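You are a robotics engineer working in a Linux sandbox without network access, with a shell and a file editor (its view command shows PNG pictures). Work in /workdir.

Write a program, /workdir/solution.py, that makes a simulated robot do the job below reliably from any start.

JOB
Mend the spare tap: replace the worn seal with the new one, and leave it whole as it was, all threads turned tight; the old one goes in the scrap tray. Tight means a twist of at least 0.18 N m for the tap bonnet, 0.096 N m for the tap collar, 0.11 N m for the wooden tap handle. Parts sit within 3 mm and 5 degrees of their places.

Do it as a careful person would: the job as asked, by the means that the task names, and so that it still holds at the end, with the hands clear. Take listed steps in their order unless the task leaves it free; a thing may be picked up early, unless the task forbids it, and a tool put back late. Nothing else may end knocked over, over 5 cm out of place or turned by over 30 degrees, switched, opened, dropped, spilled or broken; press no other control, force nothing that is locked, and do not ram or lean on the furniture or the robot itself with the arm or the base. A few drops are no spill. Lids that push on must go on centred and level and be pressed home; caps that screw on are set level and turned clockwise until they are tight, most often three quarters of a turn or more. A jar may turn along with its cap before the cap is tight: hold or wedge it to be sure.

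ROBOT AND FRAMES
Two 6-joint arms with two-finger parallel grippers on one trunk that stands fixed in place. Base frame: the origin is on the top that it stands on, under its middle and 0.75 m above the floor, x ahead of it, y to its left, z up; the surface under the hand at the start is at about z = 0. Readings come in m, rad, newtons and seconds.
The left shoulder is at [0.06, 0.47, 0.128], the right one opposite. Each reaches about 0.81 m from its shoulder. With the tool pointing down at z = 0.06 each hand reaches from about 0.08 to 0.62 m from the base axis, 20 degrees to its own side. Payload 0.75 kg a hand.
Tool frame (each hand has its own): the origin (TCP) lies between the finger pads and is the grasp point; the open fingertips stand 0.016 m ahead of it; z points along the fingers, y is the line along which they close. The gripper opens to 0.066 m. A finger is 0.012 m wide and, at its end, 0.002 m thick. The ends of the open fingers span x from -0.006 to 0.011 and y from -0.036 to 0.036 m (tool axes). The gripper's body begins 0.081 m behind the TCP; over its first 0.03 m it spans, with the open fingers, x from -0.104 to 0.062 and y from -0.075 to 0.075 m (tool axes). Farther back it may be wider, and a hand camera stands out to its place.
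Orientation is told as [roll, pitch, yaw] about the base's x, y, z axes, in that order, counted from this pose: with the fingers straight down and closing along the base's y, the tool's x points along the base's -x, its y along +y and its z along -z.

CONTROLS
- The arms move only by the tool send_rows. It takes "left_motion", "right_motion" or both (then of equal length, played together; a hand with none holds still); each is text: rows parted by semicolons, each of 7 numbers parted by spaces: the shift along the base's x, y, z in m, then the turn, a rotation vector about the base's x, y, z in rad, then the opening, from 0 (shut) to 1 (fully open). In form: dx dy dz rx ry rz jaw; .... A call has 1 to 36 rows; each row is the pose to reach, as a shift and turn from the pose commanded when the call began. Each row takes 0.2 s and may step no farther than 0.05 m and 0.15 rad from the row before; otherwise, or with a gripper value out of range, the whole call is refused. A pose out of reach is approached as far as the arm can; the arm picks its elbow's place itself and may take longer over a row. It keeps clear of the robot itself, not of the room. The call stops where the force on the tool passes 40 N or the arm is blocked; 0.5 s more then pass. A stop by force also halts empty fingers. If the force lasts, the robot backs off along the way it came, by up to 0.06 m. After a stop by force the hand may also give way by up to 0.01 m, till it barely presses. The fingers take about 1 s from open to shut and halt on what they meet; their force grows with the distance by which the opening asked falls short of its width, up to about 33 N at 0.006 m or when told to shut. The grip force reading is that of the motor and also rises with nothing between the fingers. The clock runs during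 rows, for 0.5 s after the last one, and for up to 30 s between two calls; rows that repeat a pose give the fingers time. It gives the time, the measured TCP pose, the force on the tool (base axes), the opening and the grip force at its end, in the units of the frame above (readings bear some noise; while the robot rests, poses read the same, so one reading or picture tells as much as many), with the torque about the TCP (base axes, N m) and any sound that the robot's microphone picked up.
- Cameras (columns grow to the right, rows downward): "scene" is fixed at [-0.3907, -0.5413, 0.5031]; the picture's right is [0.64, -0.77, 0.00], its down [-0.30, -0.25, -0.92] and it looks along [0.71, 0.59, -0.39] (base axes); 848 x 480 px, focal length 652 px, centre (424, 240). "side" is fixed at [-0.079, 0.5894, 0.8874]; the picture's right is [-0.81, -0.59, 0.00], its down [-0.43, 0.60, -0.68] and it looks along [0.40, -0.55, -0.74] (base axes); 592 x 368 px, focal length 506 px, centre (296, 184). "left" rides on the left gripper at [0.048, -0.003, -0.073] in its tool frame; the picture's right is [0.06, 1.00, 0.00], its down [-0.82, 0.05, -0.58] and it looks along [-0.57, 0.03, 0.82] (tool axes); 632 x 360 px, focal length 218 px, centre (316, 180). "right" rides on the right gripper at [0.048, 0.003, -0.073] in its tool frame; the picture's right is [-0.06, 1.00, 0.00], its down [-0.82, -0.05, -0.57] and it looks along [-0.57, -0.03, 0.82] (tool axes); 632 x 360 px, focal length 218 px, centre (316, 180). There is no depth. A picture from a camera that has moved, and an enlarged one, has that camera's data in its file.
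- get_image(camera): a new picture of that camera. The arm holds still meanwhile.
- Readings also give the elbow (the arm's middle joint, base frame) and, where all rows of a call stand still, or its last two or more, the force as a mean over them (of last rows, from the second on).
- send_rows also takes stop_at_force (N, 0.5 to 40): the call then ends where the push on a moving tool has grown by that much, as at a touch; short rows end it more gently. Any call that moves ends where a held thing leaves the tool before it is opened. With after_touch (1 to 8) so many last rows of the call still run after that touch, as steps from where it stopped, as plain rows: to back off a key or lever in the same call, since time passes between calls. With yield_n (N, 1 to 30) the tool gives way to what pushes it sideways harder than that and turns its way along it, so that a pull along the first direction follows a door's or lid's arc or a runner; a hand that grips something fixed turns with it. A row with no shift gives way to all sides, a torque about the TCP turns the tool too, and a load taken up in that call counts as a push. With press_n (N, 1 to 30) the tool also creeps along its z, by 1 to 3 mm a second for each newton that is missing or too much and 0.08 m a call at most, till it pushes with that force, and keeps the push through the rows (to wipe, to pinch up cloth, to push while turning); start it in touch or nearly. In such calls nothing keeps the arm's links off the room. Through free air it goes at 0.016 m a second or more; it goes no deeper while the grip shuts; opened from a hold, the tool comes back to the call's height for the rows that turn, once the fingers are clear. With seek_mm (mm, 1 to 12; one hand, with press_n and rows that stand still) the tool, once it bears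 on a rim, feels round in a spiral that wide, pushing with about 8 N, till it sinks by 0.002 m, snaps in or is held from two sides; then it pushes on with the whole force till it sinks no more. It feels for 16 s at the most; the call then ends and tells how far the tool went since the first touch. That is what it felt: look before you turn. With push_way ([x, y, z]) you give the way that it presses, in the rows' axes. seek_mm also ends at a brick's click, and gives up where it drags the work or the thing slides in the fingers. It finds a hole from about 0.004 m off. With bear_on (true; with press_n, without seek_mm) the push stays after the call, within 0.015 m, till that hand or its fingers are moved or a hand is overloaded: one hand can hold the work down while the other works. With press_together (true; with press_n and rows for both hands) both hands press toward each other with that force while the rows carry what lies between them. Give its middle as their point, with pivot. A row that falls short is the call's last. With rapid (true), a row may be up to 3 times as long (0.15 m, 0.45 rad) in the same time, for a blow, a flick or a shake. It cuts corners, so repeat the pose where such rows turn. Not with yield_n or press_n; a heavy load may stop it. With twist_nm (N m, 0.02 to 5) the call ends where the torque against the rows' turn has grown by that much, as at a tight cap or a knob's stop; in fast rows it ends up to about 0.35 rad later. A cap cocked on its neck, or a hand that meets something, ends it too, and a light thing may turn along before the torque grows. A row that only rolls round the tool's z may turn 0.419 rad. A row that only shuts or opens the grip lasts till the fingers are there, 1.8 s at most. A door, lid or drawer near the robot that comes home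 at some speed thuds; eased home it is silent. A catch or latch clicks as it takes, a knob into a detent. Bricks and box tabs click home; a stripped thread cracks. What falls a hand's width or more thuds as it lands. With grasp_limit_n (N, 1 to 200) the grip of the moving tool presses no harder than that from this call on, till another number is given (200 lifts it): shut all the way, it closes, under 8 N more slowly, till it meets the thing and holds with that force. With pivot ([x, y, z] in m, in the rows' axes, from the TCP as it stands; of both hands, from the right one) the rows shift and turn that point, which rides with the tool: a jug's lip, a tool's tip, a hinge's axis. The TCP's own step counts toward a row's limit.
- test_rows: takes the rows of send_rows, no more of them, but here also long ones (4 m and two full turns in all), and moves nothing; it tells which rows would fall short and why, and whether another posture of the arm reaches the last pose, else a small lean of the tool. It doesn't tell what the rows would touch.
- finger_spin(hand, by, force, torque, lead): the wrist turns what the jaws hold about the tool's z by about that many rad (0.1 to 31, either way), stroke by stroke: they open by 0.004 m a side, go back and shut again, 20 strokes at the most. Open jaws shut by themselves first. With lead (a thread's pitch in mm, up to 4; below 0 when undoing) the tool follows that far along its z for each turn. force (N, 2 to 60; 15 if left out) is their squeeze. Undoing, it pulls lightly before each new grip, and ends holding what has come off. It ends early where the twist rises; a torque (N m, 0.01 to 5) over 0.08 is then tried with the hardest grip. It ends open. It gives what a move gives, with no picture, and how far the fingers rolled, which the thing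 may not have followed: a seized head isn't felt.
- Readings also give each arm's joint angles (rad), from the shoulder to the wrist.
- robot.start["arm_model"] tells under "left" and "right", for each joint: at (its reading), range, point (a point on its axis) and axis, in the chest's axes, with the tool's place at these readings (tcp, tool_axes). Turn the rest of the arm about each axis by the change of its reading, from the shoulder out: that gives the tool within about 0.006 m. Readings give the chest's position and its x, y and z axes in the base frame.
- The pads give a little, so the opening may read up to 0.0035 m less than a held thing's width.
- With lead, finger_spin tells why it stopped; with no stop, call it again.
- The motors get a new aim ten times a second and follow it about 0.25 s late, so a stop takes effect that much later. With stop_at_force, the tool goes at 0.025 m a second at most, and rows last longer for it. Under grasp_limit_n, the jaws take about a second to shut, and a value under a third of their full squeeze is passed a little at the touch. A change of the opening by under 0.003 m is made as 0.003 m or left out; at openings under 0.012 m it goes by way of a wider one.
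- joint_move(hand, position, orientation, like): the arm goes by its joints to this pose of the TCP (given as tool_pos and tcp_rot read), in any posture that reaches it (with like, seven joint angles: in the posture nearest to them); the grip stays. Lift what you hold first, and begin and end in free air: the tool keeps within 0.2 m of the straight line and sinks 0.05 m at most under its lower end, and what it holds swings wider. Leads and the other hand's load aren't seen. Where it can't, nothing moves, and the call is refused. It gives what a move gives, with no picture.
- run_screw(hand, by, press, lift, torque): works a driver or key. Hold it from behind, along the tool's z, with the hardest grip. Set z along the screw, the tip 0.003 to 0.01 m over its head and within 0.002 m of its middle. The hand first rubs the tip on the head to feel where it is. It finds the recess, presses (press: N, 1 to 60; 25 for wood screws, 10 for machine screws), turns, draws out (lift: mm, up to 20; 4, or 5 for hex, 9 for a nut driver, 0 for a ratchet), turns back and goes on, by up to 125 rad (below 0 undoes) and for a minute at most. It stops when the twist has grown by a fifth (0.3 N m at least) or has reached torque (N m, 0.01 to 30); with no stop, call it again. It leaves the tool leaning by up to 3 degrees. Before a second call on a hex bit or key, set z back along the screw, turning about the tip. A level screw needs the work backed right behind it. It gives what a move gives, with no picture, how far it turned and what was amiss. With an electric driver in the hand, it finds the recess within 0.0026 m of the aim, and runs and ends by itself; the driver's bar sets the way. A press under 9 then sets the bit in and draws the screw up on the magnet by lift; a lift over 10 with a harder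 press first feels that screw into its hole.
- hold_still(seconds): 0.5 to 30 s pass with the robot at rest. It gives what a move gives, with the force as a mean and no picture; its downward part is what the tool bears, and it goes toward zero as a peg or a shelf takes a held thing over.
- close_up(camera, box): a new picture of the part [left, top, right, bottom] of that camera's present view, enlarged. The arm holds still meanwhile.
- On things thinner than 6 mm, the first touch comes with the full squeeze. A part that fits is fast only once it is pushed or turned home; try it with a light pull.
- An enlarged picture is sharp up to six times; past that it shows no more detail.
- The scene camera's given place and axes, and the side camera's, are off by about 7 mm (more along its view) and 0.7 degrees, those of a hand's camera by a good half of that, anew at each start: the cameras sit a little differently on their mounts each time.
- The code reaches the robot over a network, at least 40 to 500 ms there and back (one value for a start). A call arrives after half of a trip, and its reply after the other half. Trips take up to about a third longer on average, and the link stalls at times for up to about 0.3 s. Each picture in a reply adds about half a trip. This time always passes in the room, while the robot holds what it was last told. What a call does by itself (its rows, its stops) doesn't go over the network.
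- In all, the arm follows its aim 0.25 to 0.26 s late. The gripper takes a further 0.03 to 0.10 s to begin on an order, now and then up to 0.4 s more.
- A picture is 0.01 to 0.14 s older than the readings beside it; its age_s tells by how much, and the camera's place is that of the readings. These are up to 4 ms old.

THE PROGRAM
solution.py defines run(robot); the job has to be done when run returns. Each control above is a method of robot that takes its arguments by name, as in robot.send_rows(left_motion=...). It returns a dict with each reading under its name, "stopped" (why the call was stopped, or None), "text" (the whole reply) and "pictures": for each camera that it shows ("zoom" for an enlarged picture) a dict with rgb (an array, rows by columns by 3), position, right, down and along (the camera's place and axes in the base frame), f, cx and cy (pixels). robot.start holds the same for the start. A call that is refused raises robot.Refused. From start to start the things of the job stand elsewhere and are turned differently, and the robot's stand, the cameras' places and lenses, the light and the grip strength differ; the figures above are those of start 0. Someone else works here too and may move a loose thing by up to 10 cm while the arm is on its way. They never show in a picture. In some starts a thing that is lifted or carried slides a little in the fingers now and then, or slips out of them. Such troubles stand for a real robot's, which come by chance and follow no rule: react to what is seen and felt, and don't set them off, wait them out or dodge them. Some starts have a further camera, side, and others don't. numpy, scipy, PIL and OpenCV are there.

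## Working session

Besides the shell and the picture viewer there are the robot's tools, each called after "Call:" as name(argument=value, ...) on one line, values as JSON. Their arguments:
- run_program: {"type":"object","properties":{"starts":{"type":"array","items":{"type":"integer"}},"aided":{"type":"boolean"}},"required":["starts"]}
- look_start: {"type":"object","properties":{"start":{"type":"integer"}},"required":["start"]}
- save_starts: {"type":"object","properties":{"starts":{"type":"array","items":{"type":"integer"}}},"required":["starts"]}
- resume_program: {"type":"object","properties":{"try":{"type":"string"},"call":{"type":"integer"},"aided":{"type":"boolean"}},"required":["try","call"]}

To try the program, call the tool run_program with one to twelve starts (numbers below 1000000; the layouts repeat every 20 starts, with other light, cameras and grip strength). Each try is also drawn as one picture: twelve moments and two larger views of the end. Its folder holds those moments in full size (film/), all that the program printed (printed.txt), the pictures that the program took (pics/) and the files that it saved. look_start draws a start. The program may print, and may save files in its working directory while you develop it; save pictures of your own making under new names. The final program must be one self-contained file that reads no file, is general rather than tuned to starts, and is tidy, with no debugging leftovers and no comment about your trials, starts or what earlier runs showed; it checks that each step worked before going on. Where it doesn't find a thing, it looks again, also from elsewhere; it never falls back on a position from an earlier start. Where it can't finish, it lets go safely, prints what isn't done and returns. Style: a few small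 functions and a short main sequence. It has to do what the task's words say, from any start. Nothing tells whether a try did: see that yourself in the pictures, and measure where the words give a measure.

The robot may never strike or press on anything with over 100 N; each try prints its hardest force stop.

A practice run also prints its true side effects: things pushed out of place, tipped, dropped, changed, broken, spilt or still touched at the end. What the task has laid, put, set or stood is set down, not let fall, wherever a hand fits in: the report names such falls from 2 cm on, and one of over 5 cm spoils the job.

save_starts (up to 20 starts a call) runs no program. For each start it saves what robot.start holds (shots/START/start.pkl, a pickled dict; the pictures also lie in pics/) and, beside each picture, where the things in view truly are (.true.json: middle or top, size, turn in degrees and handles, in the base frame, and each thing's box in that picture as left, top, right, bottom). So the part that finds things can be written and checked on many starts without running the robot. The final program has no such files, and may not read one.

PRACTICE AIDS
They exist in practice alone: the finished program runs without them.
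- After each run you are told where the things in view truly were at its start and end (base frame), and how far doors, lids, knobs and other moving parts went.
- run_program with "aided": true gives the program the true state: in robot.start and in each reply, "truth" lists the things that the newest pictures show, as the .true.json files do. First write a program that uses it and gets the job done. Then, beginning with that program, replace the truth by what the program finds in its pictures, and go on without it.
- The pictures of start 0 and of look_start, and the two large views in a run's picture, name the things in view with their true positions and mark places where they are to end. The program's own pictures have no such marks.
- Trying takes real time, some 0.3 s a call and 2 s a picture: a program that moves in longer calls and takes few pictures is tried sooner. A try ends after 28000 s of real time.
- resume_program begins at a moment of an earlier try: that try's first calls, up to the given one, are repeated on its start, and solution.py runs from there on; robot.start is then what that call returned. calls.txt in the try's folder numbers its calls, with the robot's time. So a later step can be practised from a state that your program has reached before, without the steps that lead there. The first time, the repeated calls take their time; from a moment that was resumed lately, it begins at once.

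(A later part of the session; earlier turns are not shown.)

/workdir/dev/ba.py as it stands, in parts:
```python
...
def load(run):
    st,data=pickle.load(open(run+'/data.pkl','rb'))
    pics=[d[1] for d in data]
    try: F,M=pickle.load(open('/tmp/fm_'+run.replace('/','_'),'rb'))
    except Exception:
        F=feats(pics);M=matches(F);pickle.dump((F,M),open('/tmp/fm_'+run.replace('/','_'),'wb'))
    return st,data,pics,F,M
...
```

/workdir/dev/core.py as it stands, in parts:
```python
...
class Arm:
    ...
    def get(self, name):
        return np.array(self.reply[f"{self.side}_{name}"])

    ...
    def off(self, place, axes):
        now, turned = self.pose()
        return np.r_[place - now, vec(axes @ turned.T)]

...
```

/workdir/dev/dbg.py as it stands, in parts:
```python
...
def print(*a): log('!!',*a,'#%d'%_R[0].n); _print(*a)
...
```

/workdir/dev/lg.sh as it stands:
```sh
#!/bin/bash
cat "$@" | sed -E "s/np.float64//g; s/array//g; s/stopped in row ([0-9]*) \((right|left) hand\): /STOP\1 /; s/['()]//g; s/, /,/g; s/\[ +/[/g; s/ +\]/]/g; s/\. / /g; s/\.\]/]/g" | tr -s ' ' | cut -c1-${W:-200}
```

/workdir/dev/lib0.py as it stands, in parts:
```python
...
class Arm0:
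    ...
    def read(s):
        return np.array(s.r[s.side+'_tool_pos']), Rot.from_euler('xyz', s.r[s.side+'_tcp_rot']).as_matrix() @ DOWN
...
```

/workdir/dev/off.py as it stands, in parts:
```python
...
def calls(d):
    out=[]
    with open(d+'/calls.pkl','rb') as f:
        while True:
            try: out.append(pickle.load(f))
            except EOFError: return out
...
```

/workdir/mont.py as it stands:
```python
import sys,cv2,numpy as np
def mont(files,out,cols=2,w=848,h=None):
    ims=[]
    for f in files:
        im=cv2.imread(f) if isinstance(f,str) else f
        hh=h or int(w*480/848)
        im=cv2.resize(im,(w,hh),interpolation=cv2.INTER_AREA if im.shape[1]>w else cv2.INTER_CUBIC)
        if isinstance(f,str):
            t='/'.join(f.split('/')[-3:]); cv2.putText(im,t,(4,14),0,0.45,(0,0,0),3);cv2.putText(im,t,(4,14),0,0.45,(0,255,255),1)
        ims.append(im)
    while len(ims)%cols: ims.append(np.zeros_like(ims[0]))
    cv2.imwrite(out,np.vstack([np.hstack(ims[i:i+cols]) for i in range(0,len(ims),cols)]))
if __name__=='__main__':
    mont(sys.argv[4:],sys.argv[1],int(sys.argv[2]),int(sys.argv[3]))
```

```bash
cd /workdir; for s in 103 116; do echo "#### $s"; grep -E "^==|^!!|^   stock|^   picked|^   truth" runs/027_start$s/log.txt | cut -c1-170; done
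```

```text
#### 103
== park_handle call 10 t 17.5
   stock ['worn seal', 'washer', 'bonnet', 'collar', 'handle'] [ 0.1872 -0.081   0.0003] None
   picked stand [187, -81, 76] -109.0/0 handle [185, -81, 210] 138.0/1
   truth stand [187, -81, 76] -109.0/0 handle [489, -470, 47] -79.0/0
== park_collar call 134 t 205.6
   picked stand [187, -81, 76] -109.0/0 collar [186, -81, 165] -36.0/1
!! collar: the held thing left the tool #198
   stock ['worn seal', 'washer', 'bonnet'] [ 0.1874 -0.0809 -0.0003] None
   picked stand [187, -81, 76] -109.0/0 collar [307, -470, 19] 106.0/1
   truth stand [187, -81, 76] -109.0/0 collar [232, -507, 6] 94.0/0
== park_bonnet call 283 t 411.6
   picked stand [187, -81, 76] -109.0/0 bonnet [186, -81, 171] -36.0/1
   truth stand [187, -81, 76] -109.0/0 bonnet [292, -387, 11] 127.0/0
== park_washer call 363 t 526.1
   picked stand [187, -81, 76] -109.0/0 washer [187, -80, 161] -108.0/0
   truth stand [187, -81, 76] -109.0/0 washer [286, -554, 3] 159.0/0
== scrap_seal call 414 t 10.2
   stock ['worn seal'] [ 0.2027 -0.0827 -0.0015] [0.228 0.132 0.004]
   picked stand [187, -81, 76] -109.0/0 new [182, -358, 27] -108.0/0 worn [187, -81, 163] -110.0/0
   truth stand [187, -81, 76] -109.0/0 new [182, -358, 27] -108.0/0 worn [211, 135, 7] -98.0/0
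== mount_seal call 505 t 588.9
   picked stand [187, -81, 76] -109.0/0 new [182, -358, 40] -108.0/0 worn [211, 135, 7] -98.0/0
   truth stand [187, -81, 76] -109.0/0 new [187, -80, 115] 55.0/0 worn [211, 135, 7] -98.0/0
== mount_washer call 572 t 777.9
   picked stand [187, -81, 76] -109.0/0 washer [286, -554, 17] 159.0/0
   truth stand [187, -81, 76] -109.0/0 washer [186, -82, 121] 36.0/0
== mount_bonnet call 638 t 853.3
   picked stand [187, -81, 76] -109.0/0 bonnet [293, -388, 25] 127.0/0
!! bonnet: something is in the way #710
   stock ['new seal', 'washer', 'bonnet'] [ 0.1866 -0.0806 -0.0003] None
!! bonnet: the held thing left the tool #768
   stock ['new seal', 'washer', 'bonnet'] [ 0.1924 -0.0574 -0.0003] None
   picked stand [192, -58, 76] -115.0/0 bonnet [191, -59, 172] -108.0/0
   truth stand [191, -58, 76] -115.0/0 bonnet [191, -58, 117] -112.0/0
== mount_collar call 923 t 1242.6
!! collar: not seen where it should be #948
   stock ['new seal', 'washer', 'bonnet'] [ 0.192  -0.0576 -0.0003] None
!! collar: something is in the way #1040
   stock ['new seal', 'washer', 'bonnet'] [ 0.1922 -0.0586 -0.0003] None
!! collar: something is in the way #1141
   stock ['new seal', 'washer', 'bonnet'] [ 0.192  -0.0579 -0.0003] None
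   picked stand [191, -58, 76] -115.0/0 collar [216, -458, 21] 85.0/1
!! collar: the held thing left the tool #1213
   stock ['new seal', 'washer', 'bonnet'] [ 0.192  -0.0586 -0.0003] None
   picked stand [191, -58, 76] -115.0/0 collar [339, -450, 21] 113.0/179
!! collar: it does not get tight #1464
   stock ['new seal', 'washer', 'bonnet'] [ 0.1921 -0.0582 -0.0003] None
!! collar: not seen where it should be #1557
   stock ['new seal', 'washer', 'bonnet'] [ 0.1923 -0.0581 -0.0003] None
!! collar: the force on the tool passed its limit at 46 N (the readings are from after the stop) #1627
   stock ['new seal', 'washer', 'bonnet'] [ 0.192  -0.0579 -0.0003] None
!! collar: the force on the tool passed its limit at 47 N (the readings are from after the stop) #1696
   truth stand [191, -58, 76] -115.0/0 collar [260, -474, 6] -73.0/180
!! Not done: mount the collar; mount the handle #1696
== end 1702
#### 116
== park_handle call 10 t 17.5
   stock ['worn seal', 'washer', 'bonnet', 'collar', 'handle'] [ 0.2446 -0.0854  0.001 ] None
   picked stand [248, -88, 76] -63.0/0 handle [248, -88, 215] -162.0/1
   truth stand [248, -88, 76] -63.0/0 handle [489, -473, 47] -12.0/0
== park_collar call 131 t 212.3
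   picked stand [248, -88, 76] -63.0/0 collar [248, -87, 167] -7.0/1
   truth stand [248, -88, 76] -63.0/0 collar [302, -472, 6] 143.0/0
== park_bonnet call 202 t 327.3
   picked stand [248, -88, 76] -63.0/0 bonnet [248, -88, 171] -7.0/1
   truth stand [248, -88, 76] -63.0/0 bonnet [268, -410, 11] 160.0/0
== park_washer call 288 t 454.0
   picked stand [248, -88, 76] -63.0/0 washer [248, -88, 163] -63.0/0
   truth stand [248, -88, 76] -63.0/0 washer [237, -499, 3] -136.0/0
== scrap_seal call 339 t 10.5
   stock ['worn seal'] [ 0.2458 -0.0916 -0.0013] [0.286 0.142 0.004]
   picked stand [248, -88, 76] -63.0/0 new [203, -288, 27] -80.0/0 worn [249, -88, 163] -63.0/0
   truth stand [248, -88, 76] -63.0/0 new [203, -288, 27] -80.0/0 worn [286, 146, 7] -48.0/0
== mount_seal call 434 t 520.9
   picked stand [248, -88, 76] -63.0/0 new [204, -288, 41] -79.0/1 worn [286, 146, 7] -48.0/0
!! new seal: the held thing left the tool #468
   stock [] [ 0.2448 -0.0864  0.0007] None
   picked stand [248, -88, 76] -63.0/0 new [334, -295, 16] 168.0/179 worn [286, 146, 7] -48.0/0
!! new seal: the held thing left the tool #543
   stock [] [ 0.2446 -0.0869  0.0007] None
!! new seal: not seen where it should be #599
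   stock [] [ 0.2447 -0.0861  0.0007] None
!! new seal: the force on the tool passed its limit at 46 N (the readings are from after the stop) #655
   stock [] [ 0.2448 -0.0859  0.0007] None
!! new seal: the force on the tool passed its limit at 40 N (the readings are from after the stop) #708
   stock [] [ 0.2452 -0.0845  0.0007] None
!! new seal: something is in the way #777
   stock [] [ 0.2338 -0.079   0.0007] None
!! new seal: not seen where it should be #828
   stock [] [ 0.2338 -0.0788  0.0007] None
!! new seal: the force on the tool passed its limit at 40 N (the readings are from after the stop) #884
   truth stand [236, -76, 76] -67.0/0 new [228, -110, 14] 72.0/180 worn [286, 146, 7] -48.0/0
!! Not done: mount the new seal; mount the washer; mount the bonnet; mount the collar; mount the handle #884
== end 890
```

View /workdir/runs/027_start116/film.png

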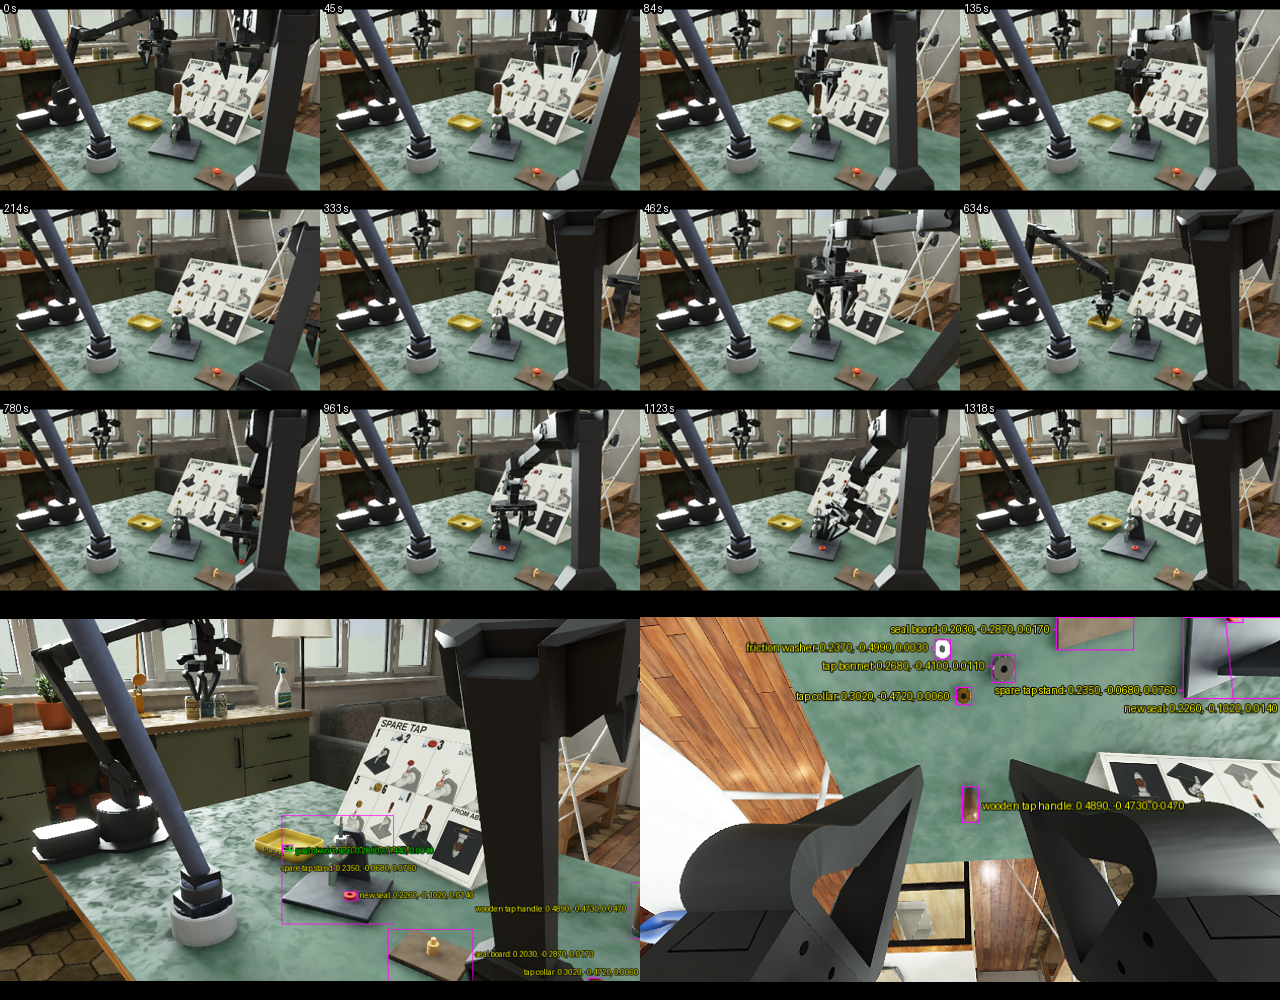

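```bash
cd /workdir; awk '/== mount_bonnet/{f=1} f' runs/027_start103/log.txt | grep -v "sweep<" | awk '/#78[0-9] /{exit} 1' | grep -vE "overlook<" | tail -n +18 | W=175 dev/lg.sh | head -90
```

```text
 slide<approach<pick #656 p [296.2 -386.3 35.1] t [0.3 -0.2] gap 52.0 F [1.5 0.5 1.6] T -0.01 q6 0.03 
 slide<approach<pick #657 p [296.3 -387 29.5] t [-0.2 0.1] gap 52.0 F [1.1 -0.9 1.7] T 0.02 q6 0.02 
 slide<approach<pick #658 p [296.8 -386.8 23.8] t [-0 0.1] gap 52.0 F [0.3 -0.2 1.2] T 0.04 q6 0.02 
 slide<approach<pick #659 p [295.7 -386.1 22.3] t [-0 0.1] gap 52.0 F [0.8 -0.7 1.3] T 0.01 q6 0.03 
 grip<clasp<pick #660 p [294.9 -385.9 21.3] t [-0.2 0] gap 44.0 F [1.1 1.2 1] T -0.04 q6 0.03 
 settle<centre<clasp #661 p [295.2 -386.5 20.1] t [0.1 0.1] gap 44.0 F [1.1 0.5 -0.3] T -0.05 q6 0.03 
 fit v093 centre [292.5 -387.8 0.3] d [-0.2 -0.3 0.3] s 0.66 tool [3 -0.2 19.5] 
 grip<clasp<pick #663 p [295.2 -386.1 20] t [0.1 0.2] gap 31.7 F [1.9 0.8 2.8] T 0.0 q6 0.03 
 relax<clasp<pick #664 p [295.2 -386.1 20] t [0.2 0.1] gap 31.7 F [1.3 -0.4 -1.8] T -0.04 q6 0.03 
 slide<pick<pick #665 p [295.1 -386.3 23.5] t [0.2 -0] gap 31.7 F [0.9 -0.2 -3.2] T -0.07 q6 0.03 
 slide<pick<pick #666 p [295.6 -386.2 26.5] t [0.5 0.1] gap 31.7 F [-0.1 -0.1 -4.1] T 0.03 q6 0.03 
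 slide<pick<pick #667 p [295.2 -386.8 29.1] t [-0.2 -0] gap 31.7 F [0 -0.3 -2.9] T 0.01 q6 0.02 
 slide<pick<pick #668 p [296.4 -386.8 32] t [0.1 0.1] gap 31.7 F [-0.4 0.8 -3.5] T 0.0 q6 0.02 
 slide<pick<pick #669 p [296.2 -386.9 34.4] t [0.2 0.1] gap 31.7 F [-0.2 -0.6 -3.6] T 0.02 q6 0.03 
 picked stand [187,-81,76] -109.0/0 bonnet [293,-388,25] 127.0/0
 travel<lower_on<mount #670 p [299.5 -386.3 203.2] t [0.2 0.1] gap 31.7 F [-0.3 0.8 -3.1] T 0.03 q6 0.03 
 travel<lower_on<mount #671 p [297.3 -386.9 207] t [0.3 0.2] gap 31.7 F [0.3 0.8 -0.8] T 0.01 q6 0.02 
 travel<lower_on<mount #672 p [138.8 -235.5 204.3] t [-0 -0.1] gap 31.7 F [-0.1 -2.9 -1.4] T -0.02 q6 0.03 
 travel<lower_on<mount #673 p [177.4 -115 205.7] t [0.1 0.2] gap 31.7 F [-0.9 -3.2 -1.8] T -0.02 q6 0.02 
 travel<lower_on<mount #674 p [175.6 -113.3 196.2] t [0.2 0.6] gap 31.7 F [0.8 1.1 0.9] T 0.04 q6 0.03 
 roll<lower_on<mount #675 p [173.6 -114.3 193.5] t [-1.2 -0.8] gap 31.7 F [-1.5 -3.1 -1.3] T 0.0 q6 -2.50 
 settle<lower_on<mount #676 p [168 -101.6 184.7] t [-0.5 -0.4] gap 31.7 F [-1.1 -3.9 -1.7] T -0.01 q6 -2.48 
 settle<lower_on<mount #677 p [166.9 -97.9 182.7] t [0 -0.2] gap 31.7 F [-0.1 -2.5 -0.7] T 0.0 q6 -2.46 
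 fit v094 lower_on [187.1 -82.3 -0.3] d [-0.2 -0.9 0] s 0.64 tool [25.1 -1.1 182.9] 
 fit v095 lower_on [187.1 -82.5 -0.3] d [-0 -0.2 0] s 0.49 tool [24.9 -0.8 182.9] 
 fit v096 in_hand [170.2 -95.5 162.9] d [1.2 0 -0.1] s 0.65 tool [2.9 -0.1 19.6] 
 settle<lower_on<mount #681 p [180.3 -86.8 179.6] t [0.3 0.2] gap 31.7 F [-1.6 -3.1 -2.5] T 0.03 q6 -2.48 
 settle<lower_on<mount #682 p [182.3 -85 179.2] t [0.3 0.2] gap 31.7 F [-1.7 -3.7 -1.3] T -0.02 q6 -2.49 
 settle<lower_on<mount #683 p [184 -85 177.9] t [0.2 0.5] gap 31.7 F [0.8 2.1 -0.7] T -0.05 q6 -2.50 
 settle<lower_on<mount #684 p [184.4 -84.6 175.9] t [0.1 0.7] gap 31.7 F [1.6 1.6 1.1] T -0.01 q6 -2.50 
 settle<lower_on<mount #685 p [183.9 -85.6 173.3] t [0 0.5] gap 31.7 F [1 3.5 1.1] T 0.02 q6 -2.50 
 settle<lower_on<mount #686 p [184 -85.7 173.3] t [0.1 0.5] gap 31.7 F [0.6 0 -2] T 0.01 q6 -2.50 
 settle<lower_on<mount #687 p [183.9 -85.2 174.1] t [0.1 0.6] gap 31.7 F [0.2 -1.8 -2.6] T 0.02 q6 -2.50 
 slide<lower_on<mount #688 p [184 -84.5 172.1] t [0.2 -0] gap 31.7 F [-1.5 -4.6 -1.9] T 0.04 q6 -2.49 
 slide<lower_on<mount #689 p [184.2 -84 170.6] t [0.1 0.1] gap 31.7 F [0.5 0.8 0.5] T 0.01 q6 -2.49 
 slide<lower_on<mount #690 p [184.1 -85.8 166.6] t [-0.1 -0.1] gap 31.7 F [0.9 3.2 0.3] T -0.01 q6 -2.50 
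 slide<lower_on<mount #691 p [184.4 -84.8 164.7] t [-0.1 0.2] gap 31.7 F [-0.4 -1.1 0.5] T -0.01 q6 -2.50 
 slide<lower_on<mount #692 p [184.2 -84.9 163.6] t [0.1 0.1] gap 31.7 F [0.6 1.1 0.3] T 0.01 q6 -2.50 
 slide<lower_on<mount #693 p [184.2 -85.3 161.4] t [0.1 0.1] gap 31.7 F [0.3 0.3 1.6] T 0.04 q6 -2.49 
 slide<lower_on<mount #694 p [183.4 -85.2 159.1] t [-0.2 -0] gap 31.7 F [1.3 0.8 1.6] T -0.02 q6 -2.50 
 slide<lower_on<mount #695 p [183.5 -84.7 156.1] t [-0.2 -0] gap 31.7 F [-0.3 -0.2 1.3] T 0.03 q6 -2.50 
 slide<lower_on<mount #696 p [184 -85.5 153.5] t [0 -0.3] gap 31.7 F [-0.3 1.1 1.5] T -0.02 q6 -2.49 
 slide<lower_on<mount #697 p [183.7 -85.4 151.7] t [0.2 -0.1] gap 31.7 F [0.6 1.1 1.1] T -0.01 q6 -2.49 
 slide<lower_on<mount #698 p [184 -84.7 149.2] t [0.2 -0.1] gap 31.7 F [0.3 0.6 0.7] T 0.01 q6 -2.49 
 slide<lower_on<mount #699 p [184.1 -84.8 147.1] t [0 -0] gap 31.7 F [-0.1 0 1.7] T -0.05 q6 -2.49 
 slide<lower_on<mount #700 p [183.9 -85.2 144.2] t [-0.1 -0.1] gap 31.7 F [-0.3 0.7 0.8] T 0.03 q6 -2.49 
 slide<lower_on<mount #701 p [184 -85.3 141.1] t [-0.1 0.1] gap 31.7 F [0.6 2.6 1.5] T 0.0 q6 -2.49 
 slide<lower_on<mount #702 p [183.9 -84.1 139.9] t [0 0.4] gap 31.7 F [1.1 4.4 1.4] T 0.07 q6 -2.49 
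 slide<lower_on<mount #703 p [184.1 -84.5 138.3] t [0 0.5] gap 31.7 F [1.3 4 2] T -0.02 q6 -2.50 
 slide<lower_on<mount #704 p [184.2 -84.4 137.7] t [0.3 0.3] gap 31.7 F [1.9 2.3 5.8] T 0.01 q6 -2.50 
 slide<lower_on<mount #705 p [184.2 -84.3 137.7] t [0.2 0.1] gap 31.7 F [-0.1 1.4 8.3] T 0.04 q6 -2.49 
 slide<lower_on<mount #706 p [184.2 -84.3 137.7] t [0.2 0.1] gap 31.7 F [0.9 1.9 11.9] T 0.01 q6 -2.49 
 slide<lower_on<mount #707 p [184.3 -84.3 137.5] t [0 0.5] gap 31.7 F [1.8 2.5 15.5] T 0.0 q6 -2.50 
 slide<lower_on<mount #708 p [184.3 -84.3 137.4] t [0 0.7] gap 31.7 F [0.3 1.5 15.3] T 0.01 q6 -2.50 
 slide<lower_on<mount #709 p [184.4 -84.2 137.3] t [0.2 0.6] gap 31.7 F [0.4 1.7 17.6] T 0.01 q6 -2.50 
 slide<lower_on<mount #710 p [184.3 -84.2 137] t [0.2 0.6] gap 31.7 F [0.1 2.1 19.6] T 0.01 q6 -2.50 
!! bonnet: something is in the way #710
 comes_away<let_go<let_go #711 p [182.6 -87.6 139.6] t [-0.6 -1.9] gap 31.7 F [1.9 8.9 -3.3] T 0.04 q6 -2.50 
 grip<let_go<let_go #712 p [181.8 -87.1 139.6] t [-0.8 -1.9] gap 51.7 F [-1.6 -0.7 -1] T -0.02 q6 -2.50 
 travel<home<let_go #713 p [181 -89.1 196] t [-1.4 -4] gap 51.7 F [-0.2 -0.8 -1.5] T 0.0 q6 -2.49 
 roll<travel<home #714 p [183.1 -88 199.3] t [-0.1 -2.6] gap 51.7 F [1.4 3.3 1.1] T 0.01 q6 -0.00 
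 travel<home<let_go #715 p [134.8 -230.7 322.7] t [0.3 0.3] gap 51.7 F [0.8 0.4 -1] T 0.01 q6 0.04 
 travel<home<let_go #716 p [306.5 -472.1 323.1] t [0.2 0.1] gap 51.7 F [-1.7 -0.1 -2.3] T 0.01 q6 0.02 
 travel<home<let_go #717 p [286.7 -471.2 321.6] t [0.5 -0] gap 51.7 F [1.2 -0.4 0.7] T 0.03 q6 0.03 
 fit v098 find_tap [193 -62.2 -6.3] d [5.9 20.3 -6] s 0.24 tool [40.2 -35.2 367.7] 
 fit v100 find_tap [186.6 -80.6 3.5] d [-0.5 2 3.8] s 0.47 tool [50.5 -32.2 348.8] 
 fit v102 find_tap [186.6 -81.8 110.5] d [-0 -1.2 -1.2] s 0.57 tool [-8 -0 265.1] 
 stock [new seal,washer,bonnet] [0.1866 -0.0806 -0.0003] None
 grip<approach<pick #751 p [79.3 -213.2 307.8] t [22.8 27.9] gap 51.7 F [1.4 -1.5 -2.8] T 0.04 q6 0.59 
 travel<approach<pick #752 p [145.2 -68.3 205.3] t [0.5 -0.1] gap 51.7 F [-1.5 -3.4 -2.5] T -0.01 q6 0.14 
 fit v103 approach [184.8 -82.3 6.4] d [-1.8 -1.8 6.7] s 0.59 tool [1.2 -40.8 199] 
 fit v104 approach [186.7 -81.7 109.5] d [1.8 0.6 -2.9] s 0.64 tool [0.1 -43.2 96] 
 approach<pick<pick #756 p [188.7 -75.5 194.2] t [-0.1 0.4] gap 51.7 F [-0.1 0.6 1.7] T 0.0 q6 0.03 
 fit v106 approach [186.3 -81.8 110.3] d [-0.3 -0.1 0.8] s 0.62 tool [6.8 0 83.3] 
 settle<approach<pick #758 p [186.8 -77 190.9] t [-0.1 -0.2] gap 51.7 F [1.3 2.3 1.5] T 0.0 q6 0.03 
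 approach<pick<pick #759 p [185.5 -79.4 135.1] t [0.1 0.3] gap 51.7 F [1 0.5 1.3] T -0.01 q6 0.03 
 grip<unscrew<pick #760 p [185.4 -79.5 133.6] t [0.1 0.3] gap 43.7 F [1.2 0.9 1.6] T 0.0 q6 0.03 
 roll<unscrew<pick #761 p [186.6 -85.2 130.4] t [-0.3 -1.3] gap 43.7 F [0.9 1.9 0.2] T 0.01 q6 2.48 
 grip<clasp<unscrew #762 p [186.3 -85.5 129.6] t [-0.4 -1.3] gap 43.7 F [1.7 2.5 0.1] T 0.02 q6 2.49 
 settle<centre<clasp #763 p [187.7 -84.4 129.1] t [-0.4 -0.8] gap 43.7 F [1.5 4.1 1.1] T 0.0 q6 2.48 
 settle<centre<clasp #764 p [187.5 -85.2 129.3] t [-0.1 -0.1] gap 43.7 F [1.8 5 0.2] T -0.02 q6 2.48 
 fit v107 centre [186.7 -82 110.4] d [0.3 -0.1 0.1] s 0.63 tool [3.5 -0 18.7] 
 grip<clasp<unscrew #766 p [187.7 -85.3 129.2] t [-0.1 -0.1] gap 31.7 F [0.8 5.2 0.5] T -0.03 q6 2.48 
 relax<clasp<unscrew #767 p [187.7 -85.3 129.2] t [-0 -0] gap 31.7 F [0.1 -1 -0.3] T 0.01 q6 2.48 
 roll<unscrew<pick #768 p [181.4 -82.5 123.1] t [-0.2 0.6] gap 0.0 F [-0.8 -0.8 0.1] T -0.01 q6 0.19 STOP11 the held thing left the tool; the comm
!! bonnet: the held thing left the tool #768
 grip<let_go<let_go #769 p [180.9 -81.9 123] t [-0.2 0.7] gap 52.4 F [0.9 1.2 1] T 0.04 q6 0.20 
 travel<home<let_go #770 p [181 -80.4 195.8] t [-0.5 -0.3] gap 52.4 F [0.1 0.8 -2.1] T 0.01 q6 0.20 
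 travel<home<let_go #771 p [135.1 -229.3 326.2] t [-0.1 0.4] gap 52.4 F [-0.4 0.7 -1.7] T -0.02 q6 0.03 
 travel<home<let_go #772 p [306.7 -470.7 323.5] t [0.6 0.3] gap 52.4 F [-1.4 -0.5 -2.3] T -0.02 q6 0.02 
```

```bash
cd /workdir; for s in 103 113 116 117 118; do echo "#### $s"; grep -B3 -E "^!!.*left the tool" runs/027_start$s/log.txt | grep -v "^!!" | W=135 dev/lg.sh; done; cat > /tmp/sl.py <<'E'
exec(open('/workdir/dev/off.py').read())
for s in (103,113,116,117,118):
    C=calls('/workdir/runs/027_start%d'%s)
    for i,(n,k,kw,r) in enumerate(C):
        if r.get('stopped') and 'left the tool' in r['stopped']:
            print(s,n,r['stopped'][:60],'rows',kw.get('right_motion',kw.get('left_motion')).count(';')+1,[l for l in r['text'].split('\n') if 'hear' in l], r['clock'])
            T={}
            for m,_,_,q in C[i:i+40]:
                for t in q.get('truth',[]): T.setdefault(t['name'],t)
            print('   ',{a.split()[-1] if 'seal' not in a else a:((np.array(t['centre'])*1000).round().astype(int).tolist(),t.get('tilt')) for a,t in T.items() if 'centre' in t and not any(w in a for w in('leaflet','tray'))})
E
python3 /tmp/sl.py
```

```text
#### 103
 travel<set_down<park #196 p [136.6 -230.7 211.6] t [0.4 1] gap 22.0 F [0.1 3.1 1] T 0.01 q6 0.02 
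 travel<set_down<park #197 p [305 -473.6 203.1] t [-0.5 0.2] gap 22.0 F [-2.3 -0.2 -1.7] T 0.0 q6 0.01 
 travel<set_down<park #198 p [305.6 -469.3 66.3] t [1 0.2] gap 0.0 F [0.2 -0.2 1.8] T -0.06 q6 0.03 STOP5 the held thing left the tool;
--
 grip<clasp<unscrew #766 p [187.7 -85.3 129.2] t [-0.1 -0.1] gap 31.7 F [0.8 5.2 0.5] T -0.03 q6 2.48 
 relax<clasp<unscrew #767 p [187.7 -85.3 129.2] t [-0 -0] gap 31.7 F [0.1 -1 -0.3] T 0.01 q6 2.48 
 roll<unscrew<pick #768 p [181.4 -82.5 123.1] t [-0.2 0.6] gap 0.0 F [-0.8 -0.8 0.1] T -0.01 q6 0.19 STOP11 the held thing left the too
--
 picked stand [191,-58,76] -115.0/0 collar [216,-458,21] 85.0/1
 travel<lower_on<mount #1212 p [223 -457.4 201.8] t [0.1 0.3] gap 22.0 F [0.9 -0.9 -3] T 0.01 q6 -0.17 
 travel<lower_on<mount #1213 p [308.1 -451.2 207.1] t [0 -0.1] gap 0.0 F [-2.1 0.3 -1.1] T 0.01 q6 0.02 STOP3 the held thing left the t
#### 113
 grip<clasp<pick #312 p [171.2 -86.1 138.7] t [0.1 0] gap 21.0 F [-1 -1.3 0.2] T 0.03 q6 0.03 
 relax<clasp<pick #313 p [171.2 -86.1 138.8] t [0.1 0.1] gap 21.0 F [0.1 -1.9 -0.1] T 0.0 q6 0.03 
 slide<lift_off<pick #314 p [170.8 -85.6 140.9] t [-0.1 -0.2] gap 7.5 F [1.7 1.6 -0.4] T -0.01 q6 0.02 STOP1 the held thing left the to
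#### 116
 travel<lower_on<mount #466 p [208.2 -282.6 203.8] t [-0.1 0.2] gap 20.7 F [0.2 0.4 -2.1] T 0.04 q6 0.41 
 roll<travel<lower_on #467 p [207.4 -282.3 204.8] t [-0.2 0.2] gap 20.7 F [0.3 0 -1.3] T -0.03 q6 0.01 
 travel<lower_on<mount #468 p [207.3 -277.2 207.1] t [0.1 0.5] gap 0.0 F [-1.3 -2.4 -1.6] T 0.0 q6 0.01 STOP1 the held thing left the t
--
 travel<lower_on<mount #541 p [164.9 -250.1 204.3] t [0.2 -0.2] gap 16.7 F [-0.8 -1.5 -1.4] T 0.01 q6 0.05 
 travel<lower_on<mount #542 p [231 -121.1 203.3] t [0.2 -0.2] gap 16.7 F [-1.5 -3.4 -1.8] T -0.03 q6 0.03 
 roll<lower_on<mount #543 p [230.4 -119.1 204.4] t [-1 -1] gap 0.0 F [-0.6 -0.8 -0.6] T 0.0 q6 -2.50 STOP7 the held thing left the tool
#### 117
 travel<set_down<park #123 p [315.5 -456.5 202.5] t [-0.6 0] gap 20.5 F [-3 0.1 -0.9] T 0.0 q6 0.00 
 travel<set_down<park #124 p [494.3 -468 201.7] t [0 0.1] gap 20.5 F [-3.9 0.7 -2.6] T -0.01 q6 -0.04 
 travel<set_down<park #125 p [496.5 -473.8 111.2] t [1.1 -0] gap 0.0 F [-4.5 -1.1 -0.1] T 0.0 q6 -0.03 STOP5 the held thing left the to
--
 comes_away<unscrew<pick #271 p [160 -15.5 166.3] t [-1 0.4] gap 22.1 F [-0.3 -3.3 -1.4] T -0.01 q6 -2.50 
 slide<lift_off<pick #272 p [161.5 -15 171.1] t [-0.3 0.3] gap 22.8 F [-1.7 -5.7 -1.8] T -0.01 q6 -2.50 
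 slide<lift_off<pick #273 p [160.9 -15.5 171.6] t [-0.2 0.3] gap 0.0 F [-1 -1.5 -0.7] T 0.05 q6 -2.50 STOP1 the held thing left the too
#### 118
 travel<lower_on<mount #537 p [282.1 -543 203.9] t [0.3 0.1] gap 21.1 F [0.2 -0.2 -3.2] T -0.03 q6 -0.04 
 travel<lower_on<mount #538 p [296.5 -547.3 208.2] t [0.4 0.1] gap 21.1 F [-2.6 0.7 -1.4] T -0.01 q6 -0.04 
 travel<lower_on<mount #539 p [178.9 -255.9 205.1] t [-0.1 -0.2] gap 0.0 F [-1.7 -3 -1.3] T -0.01 q6 -0.02 STOP11 the held thing left t
103 198 stopped in row 5 (right hand): the held thing left the tool; rows 5 ['heard: thud'] 304.8
    {'stand': ([187, -81, 76], 0), 'new seal': ([182, -358, 27], 0), 'bonnet': ([187, -81, 117], 0), 'collar': ([306, -470, 6], 0), 'handle': ([489, -470, 47], 0), 'seal board': ([182, -358, 17], 0)}
103 768 stopped in row 11 (right hand): the held thing left the tool rows 16 [] 1014.3
    {'stand': ([192, -58, 76], 0), 'new seal': ([192, -57, 115], 0), 'washer': ([192, -57, 121], 0), 'bonnet': ([192, -58, 121], 0), 'collar': ([232, -507, 6], 0), 'handle': ([489, -470, 47], 0), 'worn seal': ([211, 135, 7], 0), 'seal board': ([182, -358, 17], 0)}
103 1213 stopped in row 3 (right hand): the held thing left the tool; rows 3 ['heard: thud'] 1594.8
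    {'stand': ([191, -58, 76], 0), 'new seal': ([191, -59, 115], 0), 'bonnet': ([191, -58, 117], 0), 'collar': ([339, -449, 6], 180), 'handle': ([489, -470, 47], 0), 'worn seal': ([211, 135, 7], 0), 'seal board': ([182, -358, 17], 0)}
113 314 stopped in row 1 (right hand): the held thing left the tool; rows 1 [] 429.8
    {'stand': ([173, -86, 76], 0), 'new seal': ([177, -290, 27], 0), 'washer': ([173, -86, 121], 0), 'bonnet': ([349, -523, 11], 0), 'collar': ([305, -466, 6], 0), 'handle': ([498, -464, 47], 0), 'worn seal': ([173, -87, 115], 0), 'seal board': ([177, -290, 17], 0)}
116 468 stopped in row 1 (right hand): the held thing left the tool; rows 6 ['heard: thud'] 688.5
    {}
116 543 stopped in row 7 (right hand): the held thing left the tool; rows 7 ['heard: thud'] 793.8
    {'stand': ([248, -88, 76], 0), 'new seal': ([243, -122, 14], 180), 'washer': ([237, -499, 3], 0), 'bonnet': ([268, -410, 11], 0), 'collar': ([302, -472, 6], 0), 'handle': ([489, -473, 47], 0), 'worn seal': ([286, 146, 7], 0), 'seal board': ([203, -287, 17], 0)}
117 125 stopped in row 5 (right hand): the held thing left the tool; rows 5 [] 172.1
    {'stand': ([180, -20, 76], 0), 'new seal': ([110, -302, 27], 0), 'bonnet': ([180, -20, 117], 0), 'collar': ([180, -20, 140], 0), 'handle': ([498, -485, 47], 0), 'seal board': ([110, -302, 17], 0)}
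117 273 stopped in row 1 (right hand): the held thing left the tool; rows 1 [] 345.2
    {'stand': ([180, -20, 76], 0), 'new seal': ([110, -302, 27], 0), 'bonnet': ([180, -20, 117], 0), 'collar': ([180, -20, 144], 0), 'handle': ([423, -470, 47], 0), 'seal board': ([110, -302, 17], 0)}
118 539 stopped in row 11 (right hand): the held thing left the tool rows 11 ['heard: thud'] 643.5
    {'stand': ([243, -143, 76], 0), 'new seal': ([242, -144, 115], 0), 'washer': ([171, -252, 10], 43), 'bonnet': ([230, -484, 11], 0), 'collar': ([300, -480, 6], 0), 'handle': ([485, -473, 47], 0), 'worn seal': ([345, 111, 7], 0), 'seal board': ([269, -361, 17], 0)}
```

```bash
cd /workdir; awk '/!! new seal: the held thing left the tool #468/{f=1} f' runs/027_start116/log.txt | grep -v "sweep<" | awk '/#71[0-9] /{exit} 1' | grep -vE "overlook<|<home" | W=150 dev/lg.sh | head -120
```

```text
!! new seal: the held thing left the tool #468
 grip<let_go<let_go #469 p [207.5 -277 206.9] t [0.1 0.5] gap 42.2 F [0.5 0.1 -0.3] T 0.01 q6 0.01 
 fit v068 find_tap [244.8 -86.4 0.9] d [-0.2 -0.6 0.3] s 0.49 tool [59.7 -43.8 345.3] 
 fit v070 find_tap [245.2 -85.1 -5.5] d [0.2 0.7 -6.1] s 0.36 tool [62.3 -45.6 351] 
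 fit v072 find_tap [245.1 -85.4 106.8] d [0.3 1 -6.2] s 0.41 tool [-0.3 -9.2 265.2] 
 stock [] [0.2448 -0.0864 0.0007] None
 fit v074 stance [331.3 -293.5 2.6] d [1.3 -1.5 -9.4] s 0.86 tool [-12.3 -4.1 341.7] 
 grip<approach<pick #514 p [185.3 -319.9 304.9] t [21.9 1.8] gap 42.2 F [-0.6 -1 -2.4] T 0.06 q6 0.59 
 travel<approach<pick #515 p [220.8 -278.5 210.5] t [0.5 1] gap 42.2 F [-0.1 0.3 1.8] T 0.0 q6 0.04 
 travel<approach<pick #516 p [281.6 -359.5 202.9] t [-0.6 -0.1] gap 42.2 F [-2.3 -1.6 -0.1] T -0.03 q6 0.05 
 travel<approach<pick #517 p [360 -331.5 204.3] t [-0 0.2] gap 42.2 F [-2.1 -0.4 -1.7] T 0.01 q6 -0.10 
 travel<approach<pick #518 p [362.1 -329 81.7] t [0.4 0.3] gap 42.2 F [0.5 0.8 2.1] T 0.0 q6 -0.10 
 fit v075 approach [332 -293.8 2.7] d [0.7 -0.3 0.1] s 0.84 tool [7.4 46 78.6] 
 approach<pick<pick #521 p [335.5 -292.2 59.5] t [0 -0.4] gap 42.2 F [0 0.5 2.6] T 0.02 q6 0.04 
 fit v077 approach [332.1 -293.3 1.8] d [0.1 0.5 -0.9] s 0.76 tool [3.3 1.5 57.8] 
 slide<approach<pick #523 p [335 -292.4 52.9] t [0 -0.3] gap 42.2 F [0.3 1.1 2.3] T -0.02 q6 0.04 
 slide<approach<pick #524 p [334.7 -290.5 46.3] t [-0.2 -0] gap 42.2 F [0.4 0.6 0.8] T 0.01 q6 0.04 
 slide<approach<pick #525 p [334.9 -290.5 41.1] t [-0.2 0.1] gap 42.2 F [-0.2 0.4 2.1] T 0.03 q6 0.04 
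 slide<approach<pick #526 p [334.7 -291.7 35.8] t [0.2 -0.1] gap 42.2 F [-0.1 1.1 1.5] T -0.06 q6 0.05 
 slide<approach<pick #527 p [334.5 -292.1 29.8] t [0.3 -0] gap 42.2 F [0.6 0.9 1.3] T 0.03 q6 0.04 
 slide<approach<pick #528 p [334.6 -291.5 23.4] t [-0.1 0.1] gap 42.2 F [-0.7 0.5 0.9] T 0.01 q6 0.02 
 slide<approach<pick #529 p [334.7 -291.5 22.3] t [-0.2 0.1] gap 42.2 F [-0.5 -0.4 1.3] T 0.02 q6 0.03 
 grip<clasp<pick #530 p [335.1 -291.9 22] t [-0 -0] gap 32.0 F [-0.9 -0.9 0.7] T 0.01 q6 0.04 
 settle<centre<clasp #531 p [335.2 -291.5 20.1] t [0.4 0.2] gap 32.0 F [2.7 0.4 -0.9] T -0.04 q6 0.04 
 fit v078 centre [331.9 -293.3 1.8] d [-0.2 -0 0] s 0.71 tool [4 0.4 18.4] 
 grip<clasp<pick #533 p [334.7 -291.3 19.8] t [0.3 0.3] gap 16.7 F [3.3 1.5 0.7] T 0.02 q6 0.04 
 relax<clasp<pick #534 p [334.1 -291.5 19.9] t [0.2 0.2] gap 16.7 F [-0.6 -0.5 -0.7] T -0.01 q6 0.04 
 slide<pick<pick #535 p [335.3 -290.8 23.5] t [0.4 0.4] gap 16.7 F [0.5 -0.7 -1.7] T 0.02 q6 0.03 
 slide<pick<pick #536 p [336 -289.6 27.2] t [0.2 0.1] gap 16.7 F [0 -0.9 -3.1] T -0.01 q6 0.04 
 slide<pick<pick #537 p [334.4 -290.5 30.3] t [-0.2 -0] gap 16.7 F [1 -0.2 -2.1] T -0.03 q6 0.04 
 slide<pick<pick #538 p [334.4 -290.9 32.9] t [-0.1 0] gap 16.7 F [0.9 0.5 -2.6] T 0.0 q6 0.04 
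 picked stand [248,-88,76] -63.0/0 new [334,-295,16] 168.0/179 worn [286,146,7] -48.0/0
 travel<lower_on<mount #539 p [337.9 -289.4 204.3] t [-0.2 0.1] gap 16.7 F [1.5 -0.1 -1.9] T -0.06 q6 0.03 
 travel<lower_on<mount #540 p [271.8 -331.7 212.3] t [1 0.8] gap 16.7 F [1.9 1.6 1.6] T -0.01 q6 0.04 
 travel<lower_on<mount #541 p [164.9 -250.1 204.3] t [0.2 -0.2] gap 16.7 F [-0.8 -1.5 -1.4] T 0.01 q6 0.05 
 travel<lower_on<mount #542 p [231 -121.1 203.3] t [0.2 -0.2] gap 16.7 F [-1.5 -3.4 -1.8] T -0.03 q6 0.03 
 roll<lower_on<mount #543 p [230.4 -119.1 204.4] t [-1 -1] gap 0.0 F [-0.6 -0.8 -0.6] T 0.0 q6 -2.50 STOP7 the held thing left the tool; the comma hea
!! new seal: the held thing left the tool #543
 grip<let_go<let_go #544 p [230.3 -119 204.4] t [-1.1 -1] gap 41.1 F [0.1 -0.2 -0.6] T 0.01 q6 -2.50 
 fit v080 find_tap [244.6 -86.9 1.3] d [-0.2 -0.5 0.6] s 0.47 tool [62.2 -43.2 344.7] 
 fit v082 find_tap [244.8 -85.6 -5.4] d [0 0.8 -6.1] s 0.36 tool [65.1 -45.1 350.7] 
 fit v084 find_tap [244.7 -86.2 107.3] d [0.2 0.7 -6] s 0.40 tool [1.6 -8.6 265] 
 stock [] [0.2446 -0.0869 0.0007] None
 fit v086 stance [240.4 -119.5 11.4] d [0.4 0.5 -0.6] s 0.85 tool [-17.5 -0.6 344.7] 
 grip<approach<pick #591 p [115.4 -237.5 306.1] t [19.8 15.8] gap 42.2 F [1.3 -1 -0.6] T 0.0 q6 0.50 
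 travel<approach<pick #592 p [118.4 -224.9 211.1] t [0.2 0.7] gap 42.2 F [-0.4 -0.2 0] T -0.01 q6 0.04 
 travel<approach<pick #593 p [157.8 -241 205] t [-0.4 -0] gap 42.2 F [-0.2 -0.3 0.7] T -0.01 q6 0.04 
 travel<approach<pick #594 p [200.8 -146.2 199.6] t [-1.7 -1.7] gap 42.2 F [-2.1 -3 -1.2] T 0.01 q6 2.29 
 travel<approach<pick #595 p [202.8 -140 88.2] t [-0.1 0.4] gap 42.2 F [0.3 0.1 1.2] T 0.01 q6 2.31 
 fit v087 approach [237.6 -119.6 15] d [-2.8 -0.1 3.6] s 0.47 tool [2.2 40.1 73.1] 
 approach<pick<pick #598 p [237.1 -126.5 70.8] t [-0.1 -0.3] gap 41.8 F [-1.2 -4.4 2.1] T -0.05 q6 2.25 
 fit v089 approach [236.2 -118.4 18.7] d [-1.4 1.2 3.7] s 0.24 tool [7.2 1.7 51.7] 
!! new seal: not seen where it should be #599
 grip<let_go<let_go #600 p [238.2 -125.5 70.4] t [-0.1 -0.3] gap 42.2 F [-1.6 -2.5 0.6] T -0.04 q6 2.24 
 fit v091 find_tap [244.7 -86.1 0.4] d [0.1 0.9 -0.3] s 0.49 tool [59.7 -41.7 346.6] 
 fit v093 find_tap [245 -85 -5.7] d [0.4 2 -6.3] s 0.36 tool [62.3 -43.4 351.9] 
 fit v095 find_tap [244.9 -85.6 106.6] d [0.2 0.4 -5.8] s 0.39 tool [-0.5 -7.4 266] 
 stock [] [0.2447 -0.0861 0.0007] None
 fit v097 stance [240.5 -119.7 11.7] d [2.5 6.3 -0.3] s 0.87 tool [-25.3 0.2 349.1] 
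 grip<approach<pick #646 p [111.8 -242.6 304.6] t [20 16] gap 42.2 F [0.7 -1.3 -1.6] T -0.02 q6 0.52 
 travel<approach<pick #647 p [117.5 -225 211.3] t [0.1 0.8] gap 42.2 F [0.2 0.5 1.4] T 0.01 q6 0.04 
 travel<approach<pick #648 p [195.9 -261.1 201.5] t [-1 -0.6] gap 42.2 F [-0.4 -1.8 0.2] T -0.03 q6 0.04 
 travel<approach<pick #649 p [277.1 -145.5 203.2] t [-0.2 -0] gap 42.2 F [-2.1 -2.5 -0.2] T 0.01 q6 0.12 
 travel<approach<pick #650 p [280.4 -144.5 89.3] t [0.7 0.2] gap 42.2 F [0.2 0.5 1.4] T 0.01 q6 0.14 
 fit v098 approach [240.3 -120.6 13] d [-0.2 -1 1.3] s 0.84 tool [7.8 47 75.3] 
 approach<pick<pick #653 p [268.9 -136.4 82.5] t [1.1 0.3] gap 39.4 F [1.2 -24.1 29.7] T 0.51 q6 0.18 
 fit v100 approach [240.3 -120.4 12.7] d [-0 0.3 -0.3] s 0.74 tool [7 33.3 69.4] 
 settle<approach<pick #655 p [269.5 -137.4 82.7] t [1.2 0.2] gap 41.8 F [-0.5 -1.4 2.2] T -0.01 q6 0.19 STOP2 the force on the tool passed its limit 
!! new seal: the force on the tool passed its limit at 46 N the readings are from after the stop #655
 grip<let_go<let_go #656 p [269.2 -137.3 82.8] t [1 0.3] gap 41.8 F [-0.7 -1.3 0.5] T 0.04 q6 0.18 
 fit v102 find_tap [244.8 -85.9 0.9] d [0.1 0.2 0.2] s 0.51 tool [57.8 -42.2 345.3] 
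 fit v104 find_tap [244.9 -85.6 -5] d [0.2 0.5 -5.6] s 0.35 tool [60.9 -44.1 350] 
 fit v106 find_tap [245 -85.7 106.8] d [0.2 0.2 -6.1] s 0.36 tool [-1.9 -7.8 264.9] 
 stock [] [0.2448 -0.0859 0.0007] None
 fit v108 stance [240.1 -120.3 12.2] d [0.1 5.7 0.2] s 0.86 tool [-25.1 3.1 346.6] 
 grip<approach<pick #701 p [114.2 -240.7 306.2] t [19.6 16.1] gap 41.8 F [0.9 -1.2 -1.8] T 0.02 q6 0.51 
 travel<approach<pick #702 p [116.7 -227.4 211.4] t [0.2 0.9] gap 41.8 F [-0.6 -0.2 1.7] T 0.04 q6 0.05 
 travel<approach<pick #703 p [190.5 -256.1 201.9] t [-0.7 -0.5] gap 41.8 F [-1 -0.6 -0.3] T 0.0 q6 0.04 
 travel<approach<pick #704 p [251.8 -168.5 200.8] t [33.1 8.5] gap 41.8 F [0.6 -1.9 -0.4] T -0.06 q6 1.29 
 travel<approach<pick #705 p [249.5 -163.5 92.8] t [33.8 10.3] gap 41.8 F [0.2 0.9 0.7] T -0.09 q6 1.68 
 fit v109 approach [240.4 -119.8 10.9] d [0.4 0.5 -1.3] s 0.82 tool [47.4 44.4 66.7] 
 approach<pick<pick #708 p [241.4 -139.9 71.6] t [33.4 9.5] gap 41.5 F [-0.2 0.1 2.9] T 0.01 q6 1.76 STOP2 the force on the tool passed its limit 
!! new seal: the force on the tool passed its limit at 40 N the readings are from after the stop #708
 grip<let_go<let_go #709 p [241.5 -139.8 71.6] t [33.4 9.5] gap 41.5 F [0.5 0.8 1.6] T -0.06 q6 1.76 
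```

```bash
cd /workdir; ls runs/027_start116/film | head -20; python3 - <<'E'
import json,glob
for s in (16,3):
    for f in glob.glob('/workdir/shots/%d/pics/*scene*.true.json'%s):
        for t in json.load(open(f))['things']: print({k:v for k,v in t.items() if k!='box'})
    print()
E
```

```text
00_0s.png
01_45s.png
02_84s.png
03_135s.png
04_214s.png
05_333s.png
06_462s.png
07_634s.png
08_780s.png
09_961s.png
10_1123s.png
11_1318s.png
{'name': 'spare tap stand', 'centre': [0.248, -0.088, 0.076], 'size': [0.16, 0.15, 0.152], 'yaw': -63.0, 'tilt': 0, 'foot_top_z': [0.0, 0.152]}
{'name': 'new seal', 'centre': [0.203, -0.287, 0.027], 'size': [0.023, 0.022, 0.006], 'yaw': -80.0, 'tilt': 0, 'foot_top_z': [0.024, 0.03]}
{'name': 'tap bonnet', 'centre': [0.248, -0.088, 0.117], 'size': [0.034, 0.032, 0.022], 'yaw': -63.0, 'tilt': 0, 'foot_top_z': [0.106, 0.128]}
{'name': 'tap collar', 'centre': [0.248, -0.088, 0.14], 'size': [0.024, 0.023, 0.012], 'yaw': -63.0, 'tilt': 0, 'foot_top_z': [0.134, 0.146]}
{'name': 'wooden tap handle', 'centre': [0.248, -0.088, 0.193], 'size': [0.03, 0.03, 0.093], 'yaw': -63.0, 'tilt': 0, 'foot_top_z': [0.146, 0.239]}
{'name': 'tap scrap', 'top': [0.288, 0.144, 0.004], 'size': [0.124, 0.094], 'yaw': -79.0}
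{'name': 'scrap tray', 'centre': [0.288, 0.144, 0.013], 'size': [0.13, 0.1, 0.026], 'yaw': -79.0, 'tilt': 0, 'foot_top_z': [0.0, 0.026]}
{'name': 'seal board', 'centre': [0.203, -0.287, 0.017], 'size': [0.1, 0.08, 0.033], 'yaw': -80.0, 'tilt': 0, 'foot_top_z': [0.0, 0.033]}
{'name': 'spare tap leaflet', 'centre': [0.542, -0.028, 0.133], 'size': [0.42, 0.193, 0.265], 'yaw': -97.0, 'tilt': 0, 'foot_top_z': [0.0, 0.265]}

{'name': 'spare tap stand', 'centre': [0.187, -0.081, 0.076], 'size': [0.16, 0.15, 0.152], 'yaw': -109.0, 'tilt': 0, 'foot_top_z': [0.0, 0.152]}
{'name': 'new seal', 'centre': [0.182, -0.358, 0.027], 'size': [0.023, 0.022, 0.006], 'yaw': -108.0, 'tilt': 0, 'foot_top_z': [0.024, 0.03]}
{'name': 'tap bonnet', 'centre': [0.187, -0.081, 0.117], 'size': [0.034, 0.032, 0.022], 'yaw': -109.0, 'tilt': 0, 'foot_top_z': [0.106, 0.128]}
{'name': 'tap collar', 'centre': [0.187, -0.081, 0.14], 'size': [0.024, 0.023, 0.012], 'yaw': -109.0, 'tilt': 0, 'foot_top_z': [0.134, 0.146]}
{'name': 'wooden tap handle', 'centre': [0.187, -0.081, 0.193], 'size': [0.03, 0.03, 0.093], 'yaw': -109.0, 'tilt': 0, 'foot_top_z': [0.146, 0.239]}
{'name': 'tap scrap', 'top': [0.211, 0.135, 0.004], 'size': [0.124, 0.094], 'yaw': -69.0}
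{'name': 'scrap tray', 'centre': [0.211, 0.135, 0.013], 'size': [0.13, 0.1, 0.026], 'yaw': -69.0, 'tilt': 0, 'foot_top_z': [0.0, 0.026]}
{'name': 'spare tap leaflet', 'centre': [0.497, -0.053, 0.133], 'size': [0.42, 0.193, 0.265], 'yaw': -91.0, 'tilt': 0, 'foot_top_z': [0.0, 0.265]}
{'name': 'seal board', 'centre': [0.182, -0.358, 0.017], 'size': [0.1, 0.08, 0.033], 'yaw': -108.0, 'tilt': 0, 'foot_top_z': [0.0, 0.033]}
```

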